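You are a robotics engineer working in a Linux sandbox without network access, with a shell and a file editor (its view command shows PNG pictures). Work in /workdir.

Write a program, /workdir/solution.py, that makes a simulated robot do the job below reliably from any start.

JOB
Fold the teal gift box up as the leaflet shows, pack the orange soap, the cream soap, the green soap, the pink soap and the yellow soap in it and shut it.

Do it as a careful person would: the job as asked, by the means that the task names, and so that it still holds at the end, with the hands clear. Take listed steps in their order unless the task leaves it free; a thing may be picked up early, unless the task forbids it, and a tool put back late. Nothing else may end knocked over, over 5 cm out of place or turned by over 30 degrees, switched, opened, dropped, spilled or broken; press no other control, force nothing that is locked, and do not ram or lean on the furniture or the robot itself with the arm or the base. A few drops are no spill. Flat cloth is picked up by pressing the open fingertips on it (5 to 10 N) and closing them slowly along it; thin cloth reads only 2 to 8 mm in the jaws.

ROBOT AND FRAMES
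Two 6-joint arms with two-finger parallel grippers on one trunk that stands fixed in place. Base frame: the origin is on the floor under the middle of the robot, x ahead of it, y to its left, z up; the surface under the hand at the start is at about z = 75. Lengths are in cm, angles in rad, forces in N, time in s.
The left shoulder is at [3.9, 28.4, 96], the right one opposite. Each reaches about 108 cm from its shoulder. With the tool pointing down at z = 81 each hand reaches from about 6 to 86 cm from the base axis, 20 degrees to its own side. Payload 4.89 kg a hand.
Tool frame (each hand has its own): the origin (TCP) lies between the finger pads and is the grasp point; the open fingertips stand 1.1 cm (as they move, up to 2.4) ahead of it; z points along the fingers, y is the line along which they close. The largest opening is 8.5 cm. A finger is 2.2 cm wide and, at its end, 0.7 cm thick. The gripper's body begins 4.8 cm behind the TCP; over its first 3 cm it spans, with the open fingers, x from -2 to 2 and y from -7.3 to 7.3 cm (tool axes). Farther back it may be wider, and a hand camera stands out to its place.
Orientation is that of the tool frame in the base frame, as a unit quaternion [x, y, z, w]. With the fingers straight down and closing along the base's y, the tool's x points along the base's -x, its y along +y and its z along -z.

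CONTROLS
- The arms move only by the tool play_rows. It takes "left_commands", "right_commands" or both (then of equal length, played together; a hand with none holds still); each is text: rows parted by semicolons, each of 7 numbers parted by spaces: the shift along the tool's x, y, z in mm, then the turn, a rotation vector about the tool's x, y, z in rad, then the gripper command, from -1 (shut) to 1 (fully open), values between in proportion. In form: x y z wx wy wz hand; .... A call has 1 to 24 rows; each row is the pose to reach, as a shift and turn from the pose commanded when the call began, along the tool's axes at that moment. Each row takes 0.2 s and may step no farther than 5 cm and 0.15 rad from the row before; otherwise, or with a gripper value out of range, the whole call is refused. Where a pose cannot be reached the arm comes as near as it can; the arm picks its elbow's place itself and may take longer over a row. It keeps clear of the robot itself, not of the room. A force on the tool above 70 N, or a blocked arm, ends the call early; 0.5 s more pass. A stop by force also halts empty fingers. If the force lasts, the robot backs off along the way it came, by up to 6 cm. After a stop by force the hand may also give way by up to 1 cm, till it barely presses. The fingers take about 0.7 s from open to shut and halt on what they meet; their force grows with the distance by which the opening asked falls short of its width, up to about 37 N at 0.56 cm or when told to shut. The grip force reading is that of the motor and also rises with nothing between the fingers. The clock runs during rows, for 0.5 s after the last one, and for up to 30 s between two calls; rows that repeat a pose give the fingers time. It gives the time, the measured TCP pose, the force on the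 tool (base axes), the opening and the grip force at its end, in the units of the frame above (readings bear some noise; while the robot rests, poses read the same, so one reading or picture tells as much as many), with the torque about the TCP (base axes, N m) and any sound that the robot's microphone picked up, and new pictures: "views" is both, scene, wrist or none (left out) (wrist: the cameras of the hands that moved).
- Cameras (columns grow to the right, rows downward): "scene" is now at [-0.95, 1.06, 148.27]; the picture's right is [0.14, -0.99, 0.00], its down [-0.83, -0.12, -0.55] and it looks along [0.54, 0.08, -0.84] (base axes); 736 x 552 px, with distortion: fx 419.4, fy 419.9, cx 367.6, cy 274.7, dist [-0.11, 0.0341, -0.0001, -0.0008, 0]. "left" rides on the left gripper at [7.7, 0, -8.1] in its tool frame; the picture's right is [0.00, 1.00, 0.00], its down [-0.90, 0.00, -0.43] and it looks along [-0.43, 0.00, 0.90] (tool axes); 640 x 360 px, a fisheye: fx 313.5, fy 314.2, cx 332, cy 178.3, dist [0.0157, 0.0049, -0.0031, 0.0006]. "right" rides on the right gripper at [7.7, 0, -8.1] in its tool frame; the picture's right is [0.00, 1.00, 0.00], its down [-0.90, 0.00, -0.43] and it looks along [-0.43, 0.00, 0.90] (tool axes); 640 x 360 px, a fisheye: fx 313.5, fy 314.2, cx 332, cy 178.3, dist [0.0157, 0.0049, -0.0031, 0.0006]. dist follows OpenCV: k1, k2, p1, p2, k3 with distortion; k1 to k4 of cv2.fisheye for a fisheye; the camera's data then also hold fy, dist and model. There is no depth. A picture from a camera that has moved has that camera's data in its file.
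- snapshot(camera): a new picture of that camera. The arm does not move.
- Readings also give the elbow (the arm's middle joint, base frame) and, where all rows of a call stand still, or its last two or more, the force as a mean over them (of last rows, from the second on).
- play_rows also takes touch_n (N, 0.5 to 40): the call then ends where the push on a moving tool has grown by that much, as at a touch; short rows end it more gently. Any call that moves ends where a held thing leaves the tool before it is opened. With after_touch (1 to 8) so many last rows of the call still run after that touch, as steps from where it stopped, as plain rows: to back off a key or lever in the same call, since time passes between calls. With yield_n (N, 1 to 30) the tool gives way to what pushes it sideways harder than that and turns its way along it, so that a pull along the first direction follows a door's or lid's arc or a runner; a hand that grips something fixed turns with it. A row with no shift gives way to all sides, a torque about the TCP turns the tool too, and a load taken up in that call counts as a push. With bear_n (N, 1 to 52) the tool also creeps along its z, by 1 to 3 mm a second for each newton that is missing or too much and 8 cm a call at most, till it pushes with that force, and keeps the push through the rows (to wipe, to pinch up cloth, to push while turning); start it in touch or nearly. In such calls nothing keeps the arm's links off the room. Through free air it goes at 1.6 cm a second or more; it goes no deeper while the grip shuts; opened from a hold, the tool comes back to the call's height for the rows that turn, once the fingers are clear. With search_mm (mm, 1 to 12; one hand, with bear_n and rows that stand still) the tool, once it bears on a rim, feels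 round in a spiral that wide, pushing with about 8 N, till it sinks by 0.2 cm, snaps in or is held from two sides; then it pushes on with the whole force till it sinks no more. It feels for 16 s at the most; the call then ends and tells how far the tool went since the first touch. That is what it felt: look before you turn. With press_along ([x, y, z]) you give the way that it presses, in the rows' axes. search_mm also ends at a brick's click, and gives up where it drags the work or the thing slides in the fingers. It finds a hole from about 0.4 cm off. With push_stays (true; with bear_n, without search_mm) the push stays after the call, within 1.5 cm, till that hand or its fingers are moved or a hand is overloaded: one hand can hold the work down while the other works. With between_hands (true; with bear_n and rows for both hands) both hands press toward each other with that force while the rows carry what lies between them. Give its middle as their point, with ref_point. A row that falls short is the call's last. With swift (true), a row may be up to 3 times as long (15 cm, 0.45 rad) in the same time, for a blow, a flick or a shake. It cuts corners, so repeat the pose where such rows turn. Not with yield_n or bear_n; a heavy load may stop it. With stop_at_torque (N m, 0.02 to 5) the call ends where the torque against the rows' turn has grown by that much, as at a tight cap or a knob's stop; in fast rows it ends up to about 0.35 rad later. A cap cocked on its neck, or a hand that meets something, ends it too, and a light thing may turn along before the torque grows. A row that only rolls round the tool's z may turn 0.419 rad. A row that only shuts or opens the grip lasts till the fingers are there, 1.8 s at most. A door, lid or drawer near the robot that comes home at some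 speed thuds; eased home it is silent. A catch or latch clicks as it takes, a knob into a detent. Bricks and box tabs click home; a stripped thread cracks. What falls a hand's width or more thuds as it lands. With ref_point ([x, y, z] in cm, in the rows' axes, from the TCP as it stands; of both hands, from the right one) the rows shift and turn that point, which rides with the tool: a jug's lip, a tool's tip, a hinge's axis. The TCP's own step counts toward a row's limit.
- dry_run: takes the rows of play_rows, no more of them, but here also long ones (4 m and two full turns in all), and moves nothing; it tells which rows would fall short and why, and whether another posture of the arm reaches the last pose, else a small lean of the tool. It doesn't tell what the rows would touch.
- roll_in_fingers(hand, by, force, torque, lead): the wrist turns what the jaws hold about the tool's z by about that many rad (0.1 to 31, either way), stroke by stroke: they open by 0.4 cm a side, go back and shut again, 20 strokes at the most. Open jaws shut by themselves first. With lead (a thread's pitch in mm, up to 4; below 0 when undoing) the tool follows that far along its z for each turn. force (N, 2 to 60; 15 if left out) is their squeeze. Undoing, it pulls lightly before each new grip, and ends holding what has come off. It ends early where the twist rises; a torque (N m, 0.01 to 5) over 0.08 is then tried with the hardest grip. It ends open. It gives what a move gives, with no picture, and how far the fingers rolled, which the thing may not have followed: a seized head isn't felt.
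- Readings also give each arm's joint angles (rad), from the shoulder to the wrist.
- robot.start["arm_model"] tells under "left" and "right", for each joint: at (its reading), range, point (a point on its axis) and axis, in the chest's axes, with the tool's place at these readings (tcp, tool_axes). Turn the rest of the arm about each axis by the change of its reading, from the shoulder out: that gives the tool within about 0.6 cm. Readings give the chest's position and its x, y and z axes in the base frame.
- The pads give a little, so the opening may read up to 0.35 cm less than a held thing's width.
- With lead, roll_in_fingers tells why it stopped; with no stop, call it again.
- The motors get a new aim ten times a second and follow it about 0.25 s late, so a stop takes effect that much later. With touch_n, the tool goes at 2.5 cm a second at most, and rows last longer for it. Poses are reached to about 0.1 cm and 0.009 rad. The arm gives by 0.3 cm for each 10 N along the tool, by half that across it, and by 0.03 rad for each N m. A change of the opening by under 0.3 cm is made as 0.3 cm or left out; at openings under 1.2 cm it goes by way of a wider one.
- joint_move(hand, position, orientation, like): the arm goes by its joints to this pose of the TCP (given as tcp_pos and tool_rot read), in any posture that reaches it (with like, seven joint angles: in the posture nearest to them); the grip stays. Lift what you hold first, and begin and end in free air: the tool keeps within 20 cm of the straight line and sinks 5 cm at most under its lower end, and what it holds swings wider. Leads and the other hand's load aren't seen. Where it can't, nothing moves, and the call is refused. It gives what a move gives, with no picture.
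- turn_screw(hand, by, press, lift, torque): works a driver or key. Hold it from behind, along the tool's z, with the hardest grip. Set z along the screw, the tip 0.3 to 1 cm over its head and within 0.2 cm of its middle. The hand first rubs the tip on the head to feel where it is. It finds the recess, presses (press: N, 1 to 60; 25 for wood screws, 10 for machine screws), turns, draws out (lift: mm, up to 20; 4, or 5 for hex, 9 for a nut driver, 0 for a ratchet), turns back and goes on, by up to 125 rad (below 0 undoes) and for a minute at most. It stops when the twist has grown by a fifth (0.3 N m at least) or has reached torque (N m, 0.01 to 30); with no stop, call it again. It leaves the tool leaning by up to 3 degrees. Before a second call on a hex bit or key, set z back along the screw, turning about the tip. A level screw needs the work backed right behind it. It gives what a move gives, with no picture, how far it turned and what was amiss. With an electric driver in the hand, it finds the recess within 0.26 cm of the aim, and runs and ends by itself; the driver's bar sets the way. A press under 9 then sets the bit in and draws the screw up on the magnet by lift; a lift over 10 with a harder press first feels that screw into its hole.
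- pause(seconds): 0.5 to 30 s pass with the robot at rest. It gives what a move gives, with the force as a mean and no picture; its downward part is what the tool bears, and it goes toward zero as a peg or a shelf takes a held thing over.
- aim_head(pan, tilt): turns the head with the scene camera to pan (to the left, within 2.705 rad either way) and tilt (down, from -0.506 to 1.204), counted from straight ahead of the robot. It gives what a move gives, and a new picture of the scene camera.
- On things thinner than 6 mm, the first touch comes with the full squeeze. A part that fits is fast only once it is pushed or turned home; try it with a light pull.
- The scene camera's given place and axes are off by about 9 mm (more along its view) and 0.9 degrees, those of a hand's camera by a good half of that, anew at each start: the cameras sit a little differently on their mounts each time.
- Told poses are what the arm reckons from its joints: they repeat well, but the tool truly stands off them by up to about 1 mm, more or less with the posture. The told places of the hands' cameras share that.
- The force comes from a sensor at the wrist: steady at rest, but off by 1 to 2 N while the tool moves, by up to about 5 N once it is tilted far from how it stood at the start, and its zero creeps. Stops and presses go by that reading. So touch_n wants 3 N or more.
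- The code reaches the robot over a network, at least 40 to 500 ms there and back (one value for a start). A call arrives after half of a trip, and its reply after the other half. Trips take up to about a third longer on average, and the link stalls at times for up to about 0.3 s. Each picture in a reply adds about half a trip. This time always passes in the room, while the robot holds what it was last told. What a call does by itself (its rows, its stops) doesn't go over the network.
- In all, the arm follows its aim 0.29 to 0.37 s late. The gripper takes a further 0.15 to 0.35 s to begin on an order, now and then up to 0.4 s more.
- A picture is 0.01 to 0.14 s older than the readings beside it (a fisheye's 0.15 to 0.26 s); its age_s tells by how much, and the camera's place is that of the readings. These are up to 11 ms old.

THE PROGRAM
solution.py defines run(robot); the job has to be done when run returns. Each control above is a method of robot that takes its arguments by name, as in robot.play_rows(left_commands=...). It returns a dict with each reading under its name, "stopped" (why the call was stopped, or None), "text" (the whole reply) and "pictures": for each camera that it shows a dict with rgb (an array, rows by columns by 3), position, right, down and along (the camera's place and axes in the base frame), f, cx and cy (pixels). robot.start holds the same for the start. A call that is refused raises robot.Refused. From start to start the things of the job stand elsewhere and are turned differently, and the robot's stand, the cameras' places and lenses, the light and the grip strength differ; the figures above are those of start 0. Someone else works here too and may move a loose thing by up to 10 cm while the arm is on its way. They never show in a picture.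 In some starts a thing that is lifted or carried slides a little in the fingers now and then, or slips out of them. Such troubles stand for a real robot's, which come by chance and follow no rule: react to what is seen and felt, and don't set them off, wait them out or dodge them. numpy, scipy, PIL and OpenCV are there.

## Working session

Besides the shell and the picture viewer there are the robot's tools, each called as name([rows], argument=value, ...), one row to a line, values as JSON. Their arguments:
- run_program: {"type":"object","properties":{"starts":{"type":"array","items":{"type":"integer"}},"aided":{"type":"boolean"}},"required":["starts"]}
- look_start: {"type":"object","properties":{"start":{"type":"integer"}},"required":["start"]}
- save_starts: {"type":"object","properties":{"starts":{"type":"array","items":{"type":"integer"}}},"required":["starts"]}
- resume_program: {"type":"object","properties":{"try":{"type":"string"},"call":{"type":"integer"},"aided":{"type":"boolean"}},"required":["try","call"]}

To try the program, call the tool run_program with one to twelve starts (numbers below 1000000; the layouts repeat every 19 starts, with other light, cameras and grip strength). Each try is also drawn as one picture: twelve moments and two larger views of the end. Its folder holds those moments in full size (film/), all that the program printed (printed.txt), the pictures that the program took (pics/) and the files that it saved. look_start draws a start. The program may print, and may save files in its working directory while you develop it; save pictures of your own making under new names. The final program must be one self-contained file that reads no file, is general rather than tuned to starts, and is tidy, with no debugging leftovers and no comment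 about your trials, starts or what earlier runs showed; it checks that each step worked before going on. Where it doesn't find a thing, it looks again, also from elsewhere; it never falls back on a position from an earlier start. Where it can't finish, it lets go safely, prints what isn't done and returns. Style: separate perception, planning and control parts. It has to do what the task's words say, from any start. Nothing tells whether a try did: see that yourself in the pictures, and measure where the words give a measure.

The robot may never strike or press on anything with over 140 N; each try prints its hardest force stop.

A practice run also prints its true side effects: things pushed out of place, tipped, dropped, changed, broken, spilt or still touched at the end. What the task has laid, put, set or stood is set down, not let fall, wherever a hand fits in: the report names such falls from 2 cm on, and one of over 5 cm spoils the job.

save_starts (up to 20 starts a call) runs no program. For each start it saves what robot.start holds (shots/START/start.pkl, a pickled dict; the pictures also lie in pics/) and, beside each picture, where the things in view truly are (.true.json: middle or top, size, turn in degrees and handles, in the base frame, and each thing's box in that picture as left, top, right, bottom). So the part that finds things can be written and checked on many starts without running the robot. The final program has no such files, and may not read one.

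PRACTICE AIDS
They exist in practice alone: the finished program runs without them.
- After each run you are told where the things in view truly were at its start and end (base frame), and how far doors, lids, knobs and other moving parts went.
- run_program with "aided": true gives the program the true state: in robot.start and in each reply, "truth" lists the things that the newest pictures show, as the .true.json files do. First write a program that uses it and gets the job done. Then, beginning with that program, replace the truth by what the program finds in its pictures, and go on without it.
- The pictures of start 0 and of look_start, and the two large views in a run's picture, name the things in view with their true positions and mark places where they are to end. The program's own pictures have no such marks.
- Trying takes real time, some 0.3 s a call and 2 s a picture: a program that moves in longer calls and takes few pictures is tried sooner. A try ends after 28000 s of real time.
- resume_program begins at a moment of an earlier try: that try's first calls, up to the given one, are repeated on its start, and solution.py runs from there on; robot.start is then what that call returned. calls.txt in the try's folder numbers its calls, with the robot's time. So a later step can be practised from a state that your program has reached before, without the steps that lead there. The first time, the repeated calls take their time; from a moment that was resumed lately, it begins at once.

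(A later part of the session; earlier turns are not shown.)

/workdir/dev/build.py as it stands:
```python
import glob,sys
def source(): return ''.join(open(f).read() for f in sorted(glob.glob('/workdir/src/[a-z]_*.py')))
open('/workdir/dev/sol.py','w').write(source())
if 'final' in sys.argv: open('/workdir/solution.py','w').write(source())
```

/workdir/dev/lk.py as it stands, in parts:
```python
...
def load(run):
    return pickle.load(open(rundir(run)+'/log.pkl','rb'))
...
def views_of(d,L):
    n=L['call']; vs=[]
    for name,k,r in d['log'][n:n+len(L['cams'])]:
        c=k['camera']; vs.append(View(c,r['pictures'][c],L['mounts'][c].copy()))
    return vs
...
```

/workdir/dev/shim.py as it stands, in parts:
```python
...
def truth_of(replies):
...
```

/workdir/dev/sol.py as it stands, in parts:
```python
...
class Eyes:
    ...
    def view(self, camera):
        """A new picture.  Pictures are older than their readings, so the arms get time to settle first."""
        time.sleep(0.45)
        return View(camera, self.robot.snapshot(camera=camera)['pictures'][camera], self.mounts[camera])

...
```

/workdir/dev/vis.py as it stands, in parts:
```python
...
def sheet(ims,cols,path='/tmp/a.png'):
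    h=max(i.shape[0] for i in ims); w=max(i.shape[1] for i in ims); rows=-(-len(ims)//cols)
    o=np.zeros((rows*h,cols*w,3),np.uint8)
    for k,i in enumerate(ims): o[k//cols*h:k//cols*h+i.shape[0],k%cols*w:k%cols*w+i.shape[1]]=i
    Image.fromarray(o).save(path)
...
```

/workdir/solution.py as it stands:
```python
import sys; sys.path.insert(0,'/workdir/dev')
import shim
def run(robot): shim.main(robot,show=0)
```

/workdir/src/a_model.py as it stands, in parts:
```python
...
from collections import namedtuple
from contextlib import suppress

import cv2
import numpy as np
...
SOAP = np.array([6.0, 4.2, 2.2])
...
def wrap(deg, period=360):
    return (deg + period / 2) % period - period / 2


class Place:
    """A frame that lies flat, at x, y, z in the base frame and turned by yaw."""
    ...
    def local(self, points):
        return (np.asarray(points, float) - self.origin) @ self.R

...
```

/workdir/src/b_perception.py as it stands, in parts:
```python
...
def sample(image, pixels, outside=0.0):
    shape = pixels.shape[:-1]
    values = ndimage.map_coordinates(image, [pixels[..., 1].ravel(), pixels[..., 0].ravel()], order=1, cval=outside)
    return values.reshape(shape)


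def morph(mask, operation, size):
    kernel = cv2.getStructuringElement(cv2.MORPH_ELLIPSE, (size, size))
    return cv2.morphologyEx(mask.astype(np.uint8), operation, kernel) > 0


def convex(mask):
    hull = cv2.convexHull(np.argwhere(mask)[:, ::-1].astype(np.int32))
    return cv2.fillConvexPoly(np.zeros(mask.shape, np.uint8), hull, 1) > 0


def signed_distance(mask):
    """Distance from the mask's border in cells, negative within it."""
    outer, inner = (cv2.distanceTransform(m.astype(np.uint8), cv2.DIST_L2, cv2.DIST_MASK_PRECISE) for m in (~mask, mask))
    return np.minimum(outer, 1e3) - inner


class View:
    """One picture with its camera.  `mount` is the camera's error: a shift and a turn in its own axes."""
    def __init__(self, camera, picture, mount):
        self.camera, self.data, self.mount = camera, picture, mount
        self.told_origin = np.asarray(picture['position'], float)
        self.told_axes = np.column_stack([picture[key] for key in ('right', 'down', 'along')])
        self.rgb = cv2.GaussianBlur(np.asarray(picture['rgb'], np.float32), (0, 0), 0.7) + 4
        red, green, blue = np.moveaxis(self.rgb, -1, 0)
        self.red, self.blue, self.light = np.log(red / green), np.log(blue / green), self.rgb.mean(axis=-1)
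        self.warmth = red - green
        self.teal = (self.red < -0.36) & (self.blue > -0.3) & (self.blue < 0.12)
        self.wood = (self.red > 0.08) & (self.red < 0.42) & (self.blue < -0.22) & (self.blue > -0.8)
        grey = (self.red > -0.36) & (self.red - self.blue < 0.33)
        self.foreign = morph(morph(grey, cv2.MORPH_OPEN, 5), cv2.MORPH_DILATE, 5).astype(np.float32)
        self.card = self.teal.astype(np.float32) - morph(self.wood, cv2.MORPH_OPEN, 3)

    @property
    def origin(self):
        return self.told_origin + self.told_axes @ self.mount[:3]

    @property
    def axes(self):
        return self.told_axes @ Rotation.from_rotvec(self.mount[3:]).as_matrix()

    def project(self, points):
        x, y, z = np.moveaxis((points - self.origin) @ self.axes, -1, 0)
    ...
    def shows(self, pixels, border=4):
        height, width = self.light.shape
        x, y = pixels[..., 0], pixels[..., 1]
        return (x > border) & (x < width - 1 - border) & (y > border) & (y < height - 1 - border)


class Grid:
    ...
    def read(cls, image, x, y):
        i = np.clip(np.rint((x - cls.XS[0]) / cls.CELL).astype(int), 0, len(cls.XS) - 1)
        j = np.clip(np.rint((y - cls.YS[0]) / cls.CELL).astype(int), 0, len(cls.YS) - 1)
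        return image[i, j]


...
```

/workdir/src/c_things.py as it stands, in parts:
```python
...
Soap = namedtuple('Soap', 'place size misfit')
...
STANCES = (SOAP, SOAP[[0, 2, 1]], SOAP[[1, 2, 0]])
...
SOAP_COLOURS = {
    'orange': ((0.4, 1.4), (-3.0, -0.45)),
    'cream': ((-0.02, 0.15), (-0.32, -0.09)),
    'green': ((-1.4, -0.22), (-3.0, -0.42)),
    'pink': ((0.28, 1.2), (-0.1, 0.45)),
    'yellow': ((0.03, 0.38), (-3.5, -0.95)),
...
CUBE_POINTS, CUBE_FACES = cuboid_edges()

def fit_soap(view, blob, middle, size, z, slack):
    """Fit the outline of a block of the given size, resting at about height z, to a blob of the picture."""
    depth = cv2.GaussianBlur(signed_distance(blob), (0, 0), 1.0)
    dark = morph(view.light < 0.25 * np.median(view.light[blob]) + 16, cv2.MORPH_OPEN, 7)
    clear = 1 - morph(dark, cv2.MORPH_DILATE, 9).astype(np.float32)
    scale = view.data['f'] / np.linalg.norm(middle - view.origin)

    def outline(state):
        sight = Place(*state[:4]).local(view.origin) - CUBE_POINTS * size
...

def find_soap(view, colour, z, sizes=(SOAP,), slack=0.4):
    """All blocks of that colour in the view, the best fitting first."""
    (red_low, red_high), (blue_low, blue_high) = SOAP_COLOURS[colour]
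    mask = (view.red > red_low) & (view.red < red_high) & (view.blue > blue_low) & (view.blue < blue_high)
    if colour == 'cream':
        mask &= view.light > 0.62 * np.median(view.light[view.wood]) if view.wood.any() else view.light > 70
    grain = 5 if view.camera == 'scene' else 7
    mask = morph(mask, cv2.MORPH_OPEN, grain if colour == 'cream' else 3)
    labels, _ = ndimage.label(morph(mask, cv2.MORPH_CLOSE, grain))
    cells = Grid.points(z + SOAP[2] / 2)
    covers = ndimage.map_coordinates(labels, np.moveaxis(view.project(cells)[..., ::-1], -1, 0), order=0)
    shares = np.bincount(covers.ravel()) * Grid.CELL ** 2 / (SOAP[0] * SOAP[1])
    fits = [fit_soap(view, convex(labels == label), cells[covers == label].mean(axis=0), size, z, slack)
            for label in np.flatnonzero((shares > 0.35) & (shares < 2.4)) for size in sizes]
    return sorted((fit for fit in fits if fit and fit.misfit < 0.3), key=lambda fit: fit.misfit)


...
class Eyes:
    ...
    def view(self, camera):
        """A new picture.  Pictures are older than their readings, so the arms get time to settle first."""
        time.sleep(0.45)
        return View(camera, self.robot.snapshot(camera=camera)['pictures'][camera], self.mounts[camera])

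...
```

```bash
cd /workdir/dev; cat > sp.py <<'E'
"""Collects the right camera's soap pictures with truth: sp.py runs... -> /tmp/soapset.pkl"""
from vis import *
import shim,os
from lk import load
S=pickle.load(open('/tmp/soapset.pkl','rb')) if os.path.exists('/tmp/soapset.pkl') else {}
for run in sys.argv[1:]:
    d=load(run); mounts=d['looks'][-1]['mounts']; tr=open(f'/workdir/runs/{run}/trace.txt').read().split('\n')
    first=min([int(l[1:l.index(']')]) for l in tr if '] pack ' in l] or [9999]); last=min([int(l[1:l.index(']')]) for l in tr if '] shut' in l] or [9999])
    seen=set()
    for i,(n,k,r) in enumerate(d['log']):
        if n=='snapshot' and first<=i<last and k['camera']=='right':
            so=shim.truth_of([r])[2]; key=(tuple(np.round(r['pictures']['right']['position'],0)),str([s['centre'] for s in so.values()]))
            if key in seen: continue
            seen.add(key); S[run,i+1]=(r['pictures']['right'],mounts['right'],so)
pickle.dump(S,open('/tmp/soapset.pkl','wb')); print(len(S))
E
python3 sp.py 055_start3 055_start7 055_start4; grep -l "pack orange" ../runs/*/trace.txt
python3 - <<'E'
from vis import *
S=pickle.load(open('/tmp/soapset.pkl','rb'))
ks=[('055_start3',353),('055_start3',375),('055_start3',377),('055_start7',307),('055_start7',311),('055_start7',314),('055_start7',364),('055_start7',385),('055_start4',383)]
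sheet([np.asarray(S[k][0]['rgb']) for k in ks if k in S],3)
E
```

```text
76
../runs/055_start3/trace.txt
../runs/055_start4/trace.txt
../runs/055_start7/trace.txt
```

View /tmp/a.png

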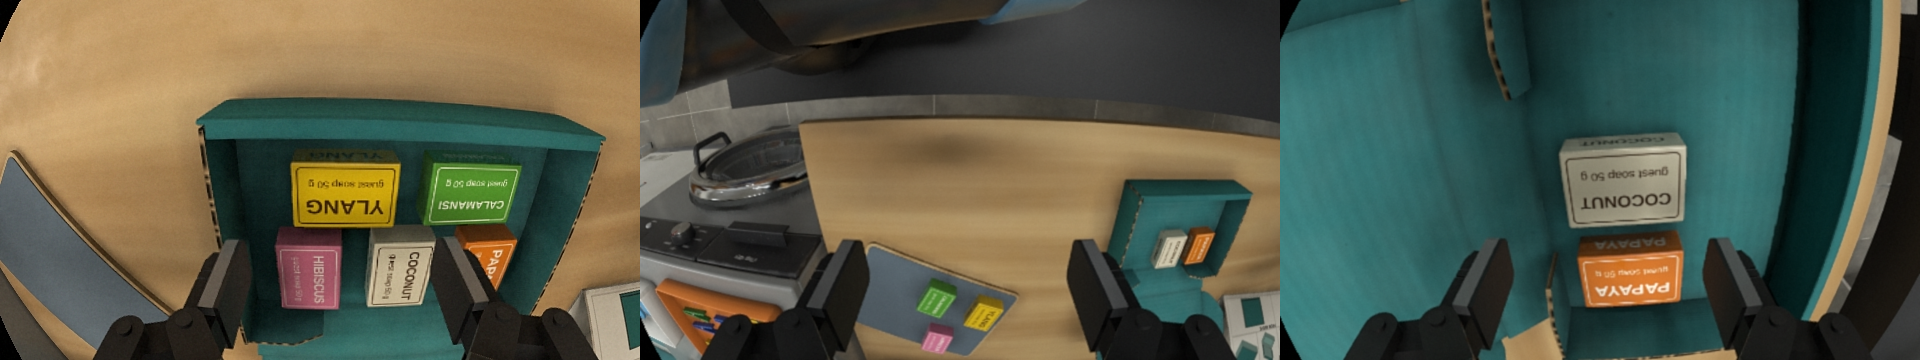

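```bash
cd /workdir; python3 - <<'E'
import re
p='src/c_things.py'; s=open(p).read()
a=s.index('def fit_soap'); b=s.index('def find_soap(')
s=s[:a]+'''class Blob:
    """A patch of one colour in a view, to which the outline of a block can be fitted."""

    def __init__(self, view, mask, middle):
        self.view, self.middle = view, middle
        self.depth = cv2.GaussianBlur(signed_distance(mask), (0, 0), 1.0)
        fingers = (view.light < 0.25 * np.median(view.light[mask]) + 16) & (view.red > -0.36)
        self.clear = 1 - morph(morph(fingers, cv2.MORPH_OPEN, 7), cv2.MORPH_DILATE, 9).astype(np.float32)
        self.scale = view.data['f'] / np.linalg.norm(middle - view.origin)

    def outline(self, state, size, shaded):
        """The points round the faces that show, but for those across the `shaded` axes, which lose their colour."""
        sight = Place(*state[:4]).local(self.view.origin) - CUBE_POINTS * size
        shown = (np.einsum('nij,nj->ni', CUBE_FACES, sight) > 0) & (CUBE_FACES @ shaded == 0)
        return CUBE_POINTS[shown.sum(axis=1) == 1] * size

    def misfit(self, state, points):
        pixels = self.view.project(Place(*state[:4]).points(points))
        return (sample(self.depth, pixels) - state[4]) / self.scale, pixels

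    def fit(self, start, size, shaded, z, slack):
        """The block of the given size, resting at about height z; its misfit is infinite if too little of it shows."""
        state = np.array([start.x, start.y, start.yaw, z, 0.0])
        spread = np.array([2.0, 2.0, 30.0, slack, 1.0])
        for tolerance in (1.0, 1.0, 0.6, 0.6, 0.4, 0.3, 0.2, 0.2, 0.2):
            points = self.outline(state, size, shaded)
            miss, pixels = self.misfit(state, points)
            seen = sample(self.clear, pixels) * self.view.shows(pixels)
            slopes = np.column_stack([(self.misfit(state + d, points)[0] - miss) / 0.02 for d in np.diag(spread * 0.02)])
            weight = 30 * seen / (1 + (miss / tolerance) ** 2) ** 2
            pull = np.array([0, 0, 0, state[3] - z, state[4]]) / spread
            state = state - spread * np.linalg.solve(slopes.T @ (slopes * weight[:, None]) + np.eye(5),
                                                     slopes.T @ (miss * weight) + pull)
        if seen.mean() < 0.45 or np.median(sample(self.view.contrast, pixels[seen > 0.3])) < 0.05:
            return Soap(start, size, np.inf)
        return Soap(Place(*state[:4]), size, np.average(np.minimum(abs(miss), 0.6), weights=seen))

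    def soap(self, size, z, slack):
        """The best fit for a soap in the stance `size`; a soap that doesn't lie flat has to fit clearly better."""
        best = min((self.fit(Place(*self.middle[:2], yaw, z), size, 0 * Z, z, slack) for yaw in (0, 45, 90, 135)),
                   key=lambda fit: fit.misfit)
        if size[2] > SOAP[2]:
            return best._replace(misfit=best.misfit + 0.05)
        shaded = [self.fit(best.place, size, axes, z, slack) for axes in (U, V, U + V)]
        return min(best, *[fit._replace(misfit=fit.misfit + 0.01) for fit in shaded], key=lambda fit: fit.misfit)


'''+s[b:]
s=s.replace('''    fits = [fit_soap(view, convex(labels == label), cells[covers == label].mean(axis=0), size, z, slack)
            for label in np.flatnonzero((shares > 0.35) & (shares < 2.4)) for size in sizes]
    return sorted((fit for fit in fits if fit and fit.misfit < 0.3), key=lambda fit: fit.misfit)
''','''    blobs = [Blob(view, convex(labels == label), cells[covers == label].mean(axis=0))
             for label in np.flatnonzero((shares > 0.35) & (shares < 2.4))]
    fits = [min((blob.soap(size, z, slack) for size in sizes), key=lambda fit: fit.misfit) for blob in blobs]
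    return sorted((fit for fit in fits if fit.misfit < 0.3), key=lambda fit: fit.misfit)
''')
open(p,'w').write(s)
p='src/b_perception.py'; s=open(p).read()
s=s.replace('''    @property
    def origin(self):''','''    @cached_property
    def contrast(self):
        """The steepest change of colour or brightness, from one pixel to the next, near each pixel."""
        slopes = [np.hypot(*np.gradient(image)) for image in (self.red, self.blue, np.log(self.light))]
        return ndimage.maximum_filter(sum(slopes), 5)

    @property
    def origin(self):''')
open(p,'w').write(s)
p='src/a_model.py'; s=open(p).read()
s=s.replace('from contextlib import suppress\n','from contextlib import suppress\nfrom functools import cached_property\n')
open(p,'w').write(s)
E
cd dev; python3 build.py; cat > t11.py <<'E'
from vis import *
S=pickle.load(open('/tmp/soapset.pkl','rb')); t0=time.time(); n=0
for k,(pic,mount,so) in list(S.items())[int(sys.argv[1])::int(sys.argv[2])]:
    v=View('right',pic,mount); txt=''
    for c in SOAP_COLOURS:
        t=so.get(c); high=t and t['centre'][2]>79
        fits=find_soap(v,c,81.4,slack=.3) if high else find_soap(v,c,75.4,STANCES,.3); n+=1
        vis=t and v.shows(v.project(np.array(t['centre'],float)),25)
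        for j,f in enumerate(fits):
            e=f.place.origin+Z*f.size[2]/2-t['centre'] if t else np.ones(3)*99
            con=np.median(sample(v.contrast,v.project(f.place.points(CUBE_POINTS*f.size))))
            if np.hypot(*e[:2])>3: txt+=' [%s FALSE#%d h%.1f fit %.2f con %.2f]'%(c,j,f.size[2],f.misfit,con)
            elif np.hypot(*e[:2])>.48 or f.size[2]>3 or abs(wrap(f.place.yaw-t['yaw'],180))>4: txt+=' [%s h%.1f fit %.2f err %.2f %.2f %.2f %.0f d%.0f]'%(c,f.size[2],f.misfit,*e,wrap(f.place.yaw-t['yaw'],180),np.linalg.norm(v.origin-t['centre']))
        if vis and not fits: txt+=' [%s NONE]'%c
    if txt: print(k,txt)
print((time.time()-t0)/n)
E
(python3 t11.py 0 2 > /tmp/o0 & python3 t11.py 1 2 > /tmp/o1; wait; cat /tmp/o0 /tmp/o1 | sort)
```

```text
('055_start3', 286)  [pink h2.2 fit 0.25 err 0.49 -0.16 -0.30 1 d26] [yellow h2.2 fit 0.03 err 0.65 0.02 -0.45 1 d23]
('055_start3', 293)  [pink h2.2 fit 0.07 err 0.26 -1.28 -0.28 4 d48] [yellow h2.2 fit 0.19 err 0.26 -0.75 -0.37 -2 d38]
('055_start3', 299)  [cream h2.2 fit 0.08 err 0.53 -1.57 -0.31 2 d51] [green h2.2 fit 0.07 err 0.34 -0.54 -0.32 2 d41] [pink h2.2 fit 0.05 err 0.51 -0.88 -0.34 0 d50] [yellow h2.2 fit 0.03 err 0.46 -0.60 -0.35 0 d41]
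('055_start3', 303)  [green h6.0 fit 0.07 err -0.07 -1.23 1.68 2 d15] [yellow h2.2 fit 0.03 err 0.47 0.16 -0.42 -1 d19]
('055_start3', 312)  [green h2.2 fit 0.05 err 0.21 -0.91 -0.35 -2 d35] [pink h2.2 fit 0.05 err 0.51 -1.08 -0.30 -0 d43] [yellow h2.2 fit 0.04 err 0.54 -0.82 -0.43 0 d34]
('055_start3', 318)  [green h2.2 fit 0.07 err 0.41 -0.62 -0.35 1 d39] [pink h2.2 fit 0.06 err 0.55 -0.74 -0.34 -1 d48] [yellow h2.2 fit 0.04 err 0.56 -0.54 -0.41 1 d39]
('055_start3', 322)  [orange FALSE#0 h2.2 fit 0.18 con 0.97] [cream h2.2 fit 0.13 err 0.01 1.57 -0.20 6 d37]
('055_start3', 329)  [orange NONE] [cream NONE] [pink h2.2 fit 0.07 err 0.73 -1.31 -0.32 0 d49] [yellow h2.2 fit 0.06 err 0.57 -0.79 -0.34 -0 d40]
('055_start3', 335)  [pink h2.2 fit 0.06 err 0.53 -0.79 -0.33 1 d49] [yellow h2.2 fit 0.03 err 0.55 -0.60 -0.42 1 d40]
('055_start3', 339)  [yellow h2.2 fit 0.26 err 1.68 -0.02 -0.33 -88 d15]
('055_start3', 346)  [yellow h2.2 fit 0.04 err 0.49 -0.51 -0.40 0 d29]
('055_start3', 352)  [yellow h2.2 fit 0.06 err 0.60 -0.42 -0.39 2 d38]
('055_start3', 355)  [cream FALSE#1 h2.2 fit 0.23 con 0.06] [cream FALSE#2 h2.2 fit 0.30 con 0.07]
('055_start3', 357)  [yellow h2.2 fit 0.03 err 0.43 -0.40 -0.35 1 d46]
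('055_start3', 359)  [green FALSE#1 h2.2 fit 0.24 con 0.51] [yellow FALSE#1 h2.2 fit 0.13 con 0.96]
('055_start3', 361)  [orange FALSE#0 h2.2 fit 0.18 con 0.18] [cream h2.2 fit 0.19 err 0.06 2.45 0.03 -1 d33] [pink NONE]
('055_start3', 368)  [orange h2.2 fit 0.25 err -0.45 -0.21 0.17 -0 d24] [cream NONE] [green h2.2 fit 0.14 err -0.36 -0.36 0.35 -3 d19] [pink NONE]
('055_start3', 377)  [cream h2.2 fit 0.19 err 0.80 1.02 0.03 -89 d23]
('055_start3', 385)  [cream FALSE#1 h2.2 fit 0.27 con 0.04]
('055_start3', 387)  [cream FALSE#1 h4.2 fit 0.21 con 0.05]
('055_start3', 389)  [cream FALSE#1 h2.2 fit 0.29 con 0.03]
('055_start3', 432)  [cream FALSE#1 h2.2 fit 0.21 con 0.00]
('055_start3', 458)  [cream FALSE#1 h2.2 fit 0.27 con 0.05]
('055_start3', 465)  [cream h2.2 fit 0.10 err 0.54 1.03 0.19 89 d22]
('055_start3', 467)  [orange h2.2 fit 0.24 err -0.82 -0.93 0.06 87 d23] [cream h2.2 fit 0.16 err 0.54 0.99 0.22 89 d21]
('055_start3', 512)  [orange NONE]
('055_start3', 524)  [orange h2.2 fit 0.10 err 1.11 0.98 -0.02 -89 d24] [cream h2.2 fit 0.05 err -0.46 -0.19 0.23 1 d21]
('055_start4', 300)  [cream FALSE#1 h2.2 fit 0.16 con 0.11] [cream FALSE#2 h6.0 fit 0.27 con 0.12] [pink NONE] [yellow h2.2 fit 0.06 err 0.29 0.69 -0.44 0 d23]
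('055_start4', 307)  [pink h2.2 fit 0.02 err -0.01 -0.59 -0.30 1 d40]
('055_start4', 313)  [cream h2.2 fit 0.20 err -0.38 0.17 -0.20 -9 d47] [green h2.2 fit 0.03 err -0.08 -0.53 -0.41 -0 d41] [pink h2.2 fit 0.06 err 0.19 -0.62 -0.41 -1 d41] [yellow h2.2 fit 0.03 err 0.03 -0.51 -0.49 -0 d35]
('055_start4', 319)  [cream FALSE#1 h2.2 fit 0.07 con 0.30]
('055_start4', 326)  [yellow h2.2 fit 0.07 err -0.16 -0.51 -0.41 -2 d29]
('055_start4', 332)  [pink h2.2 fit 0.04 err 0.19 -0.51 -0.42 0 d39]
('055_start4', 335)  [cream FALSE#0 h2.2 fit 0.19 con 0.06]
('055_start4', 352)  [yellow h2.2 fit 0.05 err -0.40 0.50 -0.33 -1 d21]
('055_start4', 359)  [orange NONE] [cream NONE] [yellow h2.2 fit 0.07 err 0.01 -0.66 -0.49 0 d33]
('055_start4', 365)  [yellow h2.2 fit 0.02 err 0.04 -0.51 -0.50 -0 d34]
('055_start4', 376)  [orange h2.2 fit 0.18 err -0.87 -1.02 0.09 -89 d24] [cream NONE] [green NONE] [pink h2.2 fit 0.10 err -0.38 -0.38 0.41 -3 d19]
('055_start7', 272)  [cream h2.2 fit 0.09 err 1.29 -0.56 -0.24 -1 d23] [pink NONE] [yellow h2.2 fit 0.02 err 0.66 0.23 -0.42 0 d22]
('055_start7', 274)  [cream h4.2 fit 0.19 err 0.88 -0.97 0.77 -7 d22] [pink h2.2 fit 0.19 err 0.56 -0.21 -0.33 -6 d25] [yellow h2.2 fit 0.03 err 0.71 0.34 -0.48 0 d23]
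('055_start7', 281)  [pink h2.2 fit 0.04 err 1.37 -2.57 -0.33 88 d53] [yellow h2.2 fit 0.03 err 0.63 -1.04 -0.40 0 d43]
('055_start7', 287)  [cream h2.2 fit 0.20 err 0.83 -1.28 -0.24 -5 d58] [green h2.2 fit 0.05 err 0.55 -0.74 -0.33 -2 d49] [pink h2.2 fit 0.05 err 0.73 -0.85 -0.30 -1 d55] [yellow h2.2 fit 0.06 err 0.65 -0.78 -0.40 -2 d45]
('055_start7', 291)  [yellow h2.2 fit 0.29 err 1.04 -0.89 -0.50 -85 d18]
('055_start7', 293)  [green h2.2 fit 0.20 err 1.46 0.40 -0.32 90 d14] [yellow h2.2 fit 0.20 err 0.72 -1.13 -0.32 -89 d18]
('055_start7', 300)  [pink NONE] [yellow h2.2 fit 0.02 err 0.74 -0.98 -0.47 -1 d38]
('055_start7', 306)  [green h2.2 fit 0.04 err 0.64 -0.70 -0.40 -1 d46] [pink h2.2 fit 0.04 err 0.80 -0.80 -0.32 -1 d52] [yellow h2.2 fit 0.06 err 0.63 -0.63 -0.34 -2 d43]
('055_start7', 309)  [green h2.2 fit 0.02 err 0.82 0.24 -0.36 0 d28] [yellow h2.2 fit 0.04 err 1.12 0.47 -0.46 1 d32]
('055_start7', 311)  [orange h2.2 fit 0.08 err 0.49 0.23 0.03 1 d58] [cream h2.2 fit 0.07 err 1.09 0.76 -0.07 -4 d54] [cream FALSE#1 h4.2 fit 0.16 con 0.21] [cream FALSE#2 h2.2 fit 0.24 con 0.05] [green h2.2 fit 0.07 err 0.61 -0.29 -0.32 0 d49] [pink h2.2 fit 0.07 err 0.76 -0.50 -0.32 1 d58] [yellow h2.2 fit 0.07 err 0.74 -0.22 -0.34 1 d52]
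('055_start7', 322)  [orange NONE] [green h2.2 fit 0.03 err 0.83 -1.18 -0.38 -1 d48] [yellow h2.2 fit 0.04 err 0.92 -1.08 -0.47 1 d44]
('055_start7', 329)  [cream FALSE#1 h2.2 fit 0.24 con 0.06] [cream FALSE#2 h2.2 fit 0.27 con 0.20] [green h2.2 fit 0.03 err 0.54 -0.74 -0.39 -2 d48] [pink h2.2 fit 0.06 err 0.68 -0.75 -0.28 -1 d54] [yellow h2.2 fit 0.06 err 0.58 -0.71 -0.35 -2 d44]
('055_start7', 333)  [pink h2.2 fit 0.16 err 0.21 0.63 -0.31 89 d22] [yellow h2.2 fit 0.07 err 0.55 0.05 -0.42 1 d17]
('055_start7', 340)  [pink NONE] [yellow h2.2 fit 0.02 err 0.73 -0.97 -0.46 -0 d38]
('055_start7', 346)  [pink h2.2 fit 0.05 err 0.77 -0.85 -0.30 -1 d52] [yellow h2.2 fit 0.06 err 0.68 -0.76 -0.41 -2 d43]
('055_start7', 357)  [yellow h2.2 fit 0.04 err 0.77 -0.89 -0.47 -0 d33]
('055_start7', 363)  [yellow h2.2 fit 0.06 err 0.61 -0.59 -0.37 -2 d41]
('055_start7', 366)  [cream FALSE#1 h2.2 fit 0.14 con 0.20] [cream FALSE#2 h2.2 fit 0.15 con 0.02] [cream FALSE#3 h2.2 fit 0.18 con 0.08] [yellow h2.2 fit 0.05 err 0.42 -0.43 -0.38 -1 d46]
('055_start7', 378)  [orange h2.2 fit 0.24 err 0.89 -1.07 0.10 -90 d23] [green NONE] [pink NONE]
0.11829687168723658
0.1354973830674824
```

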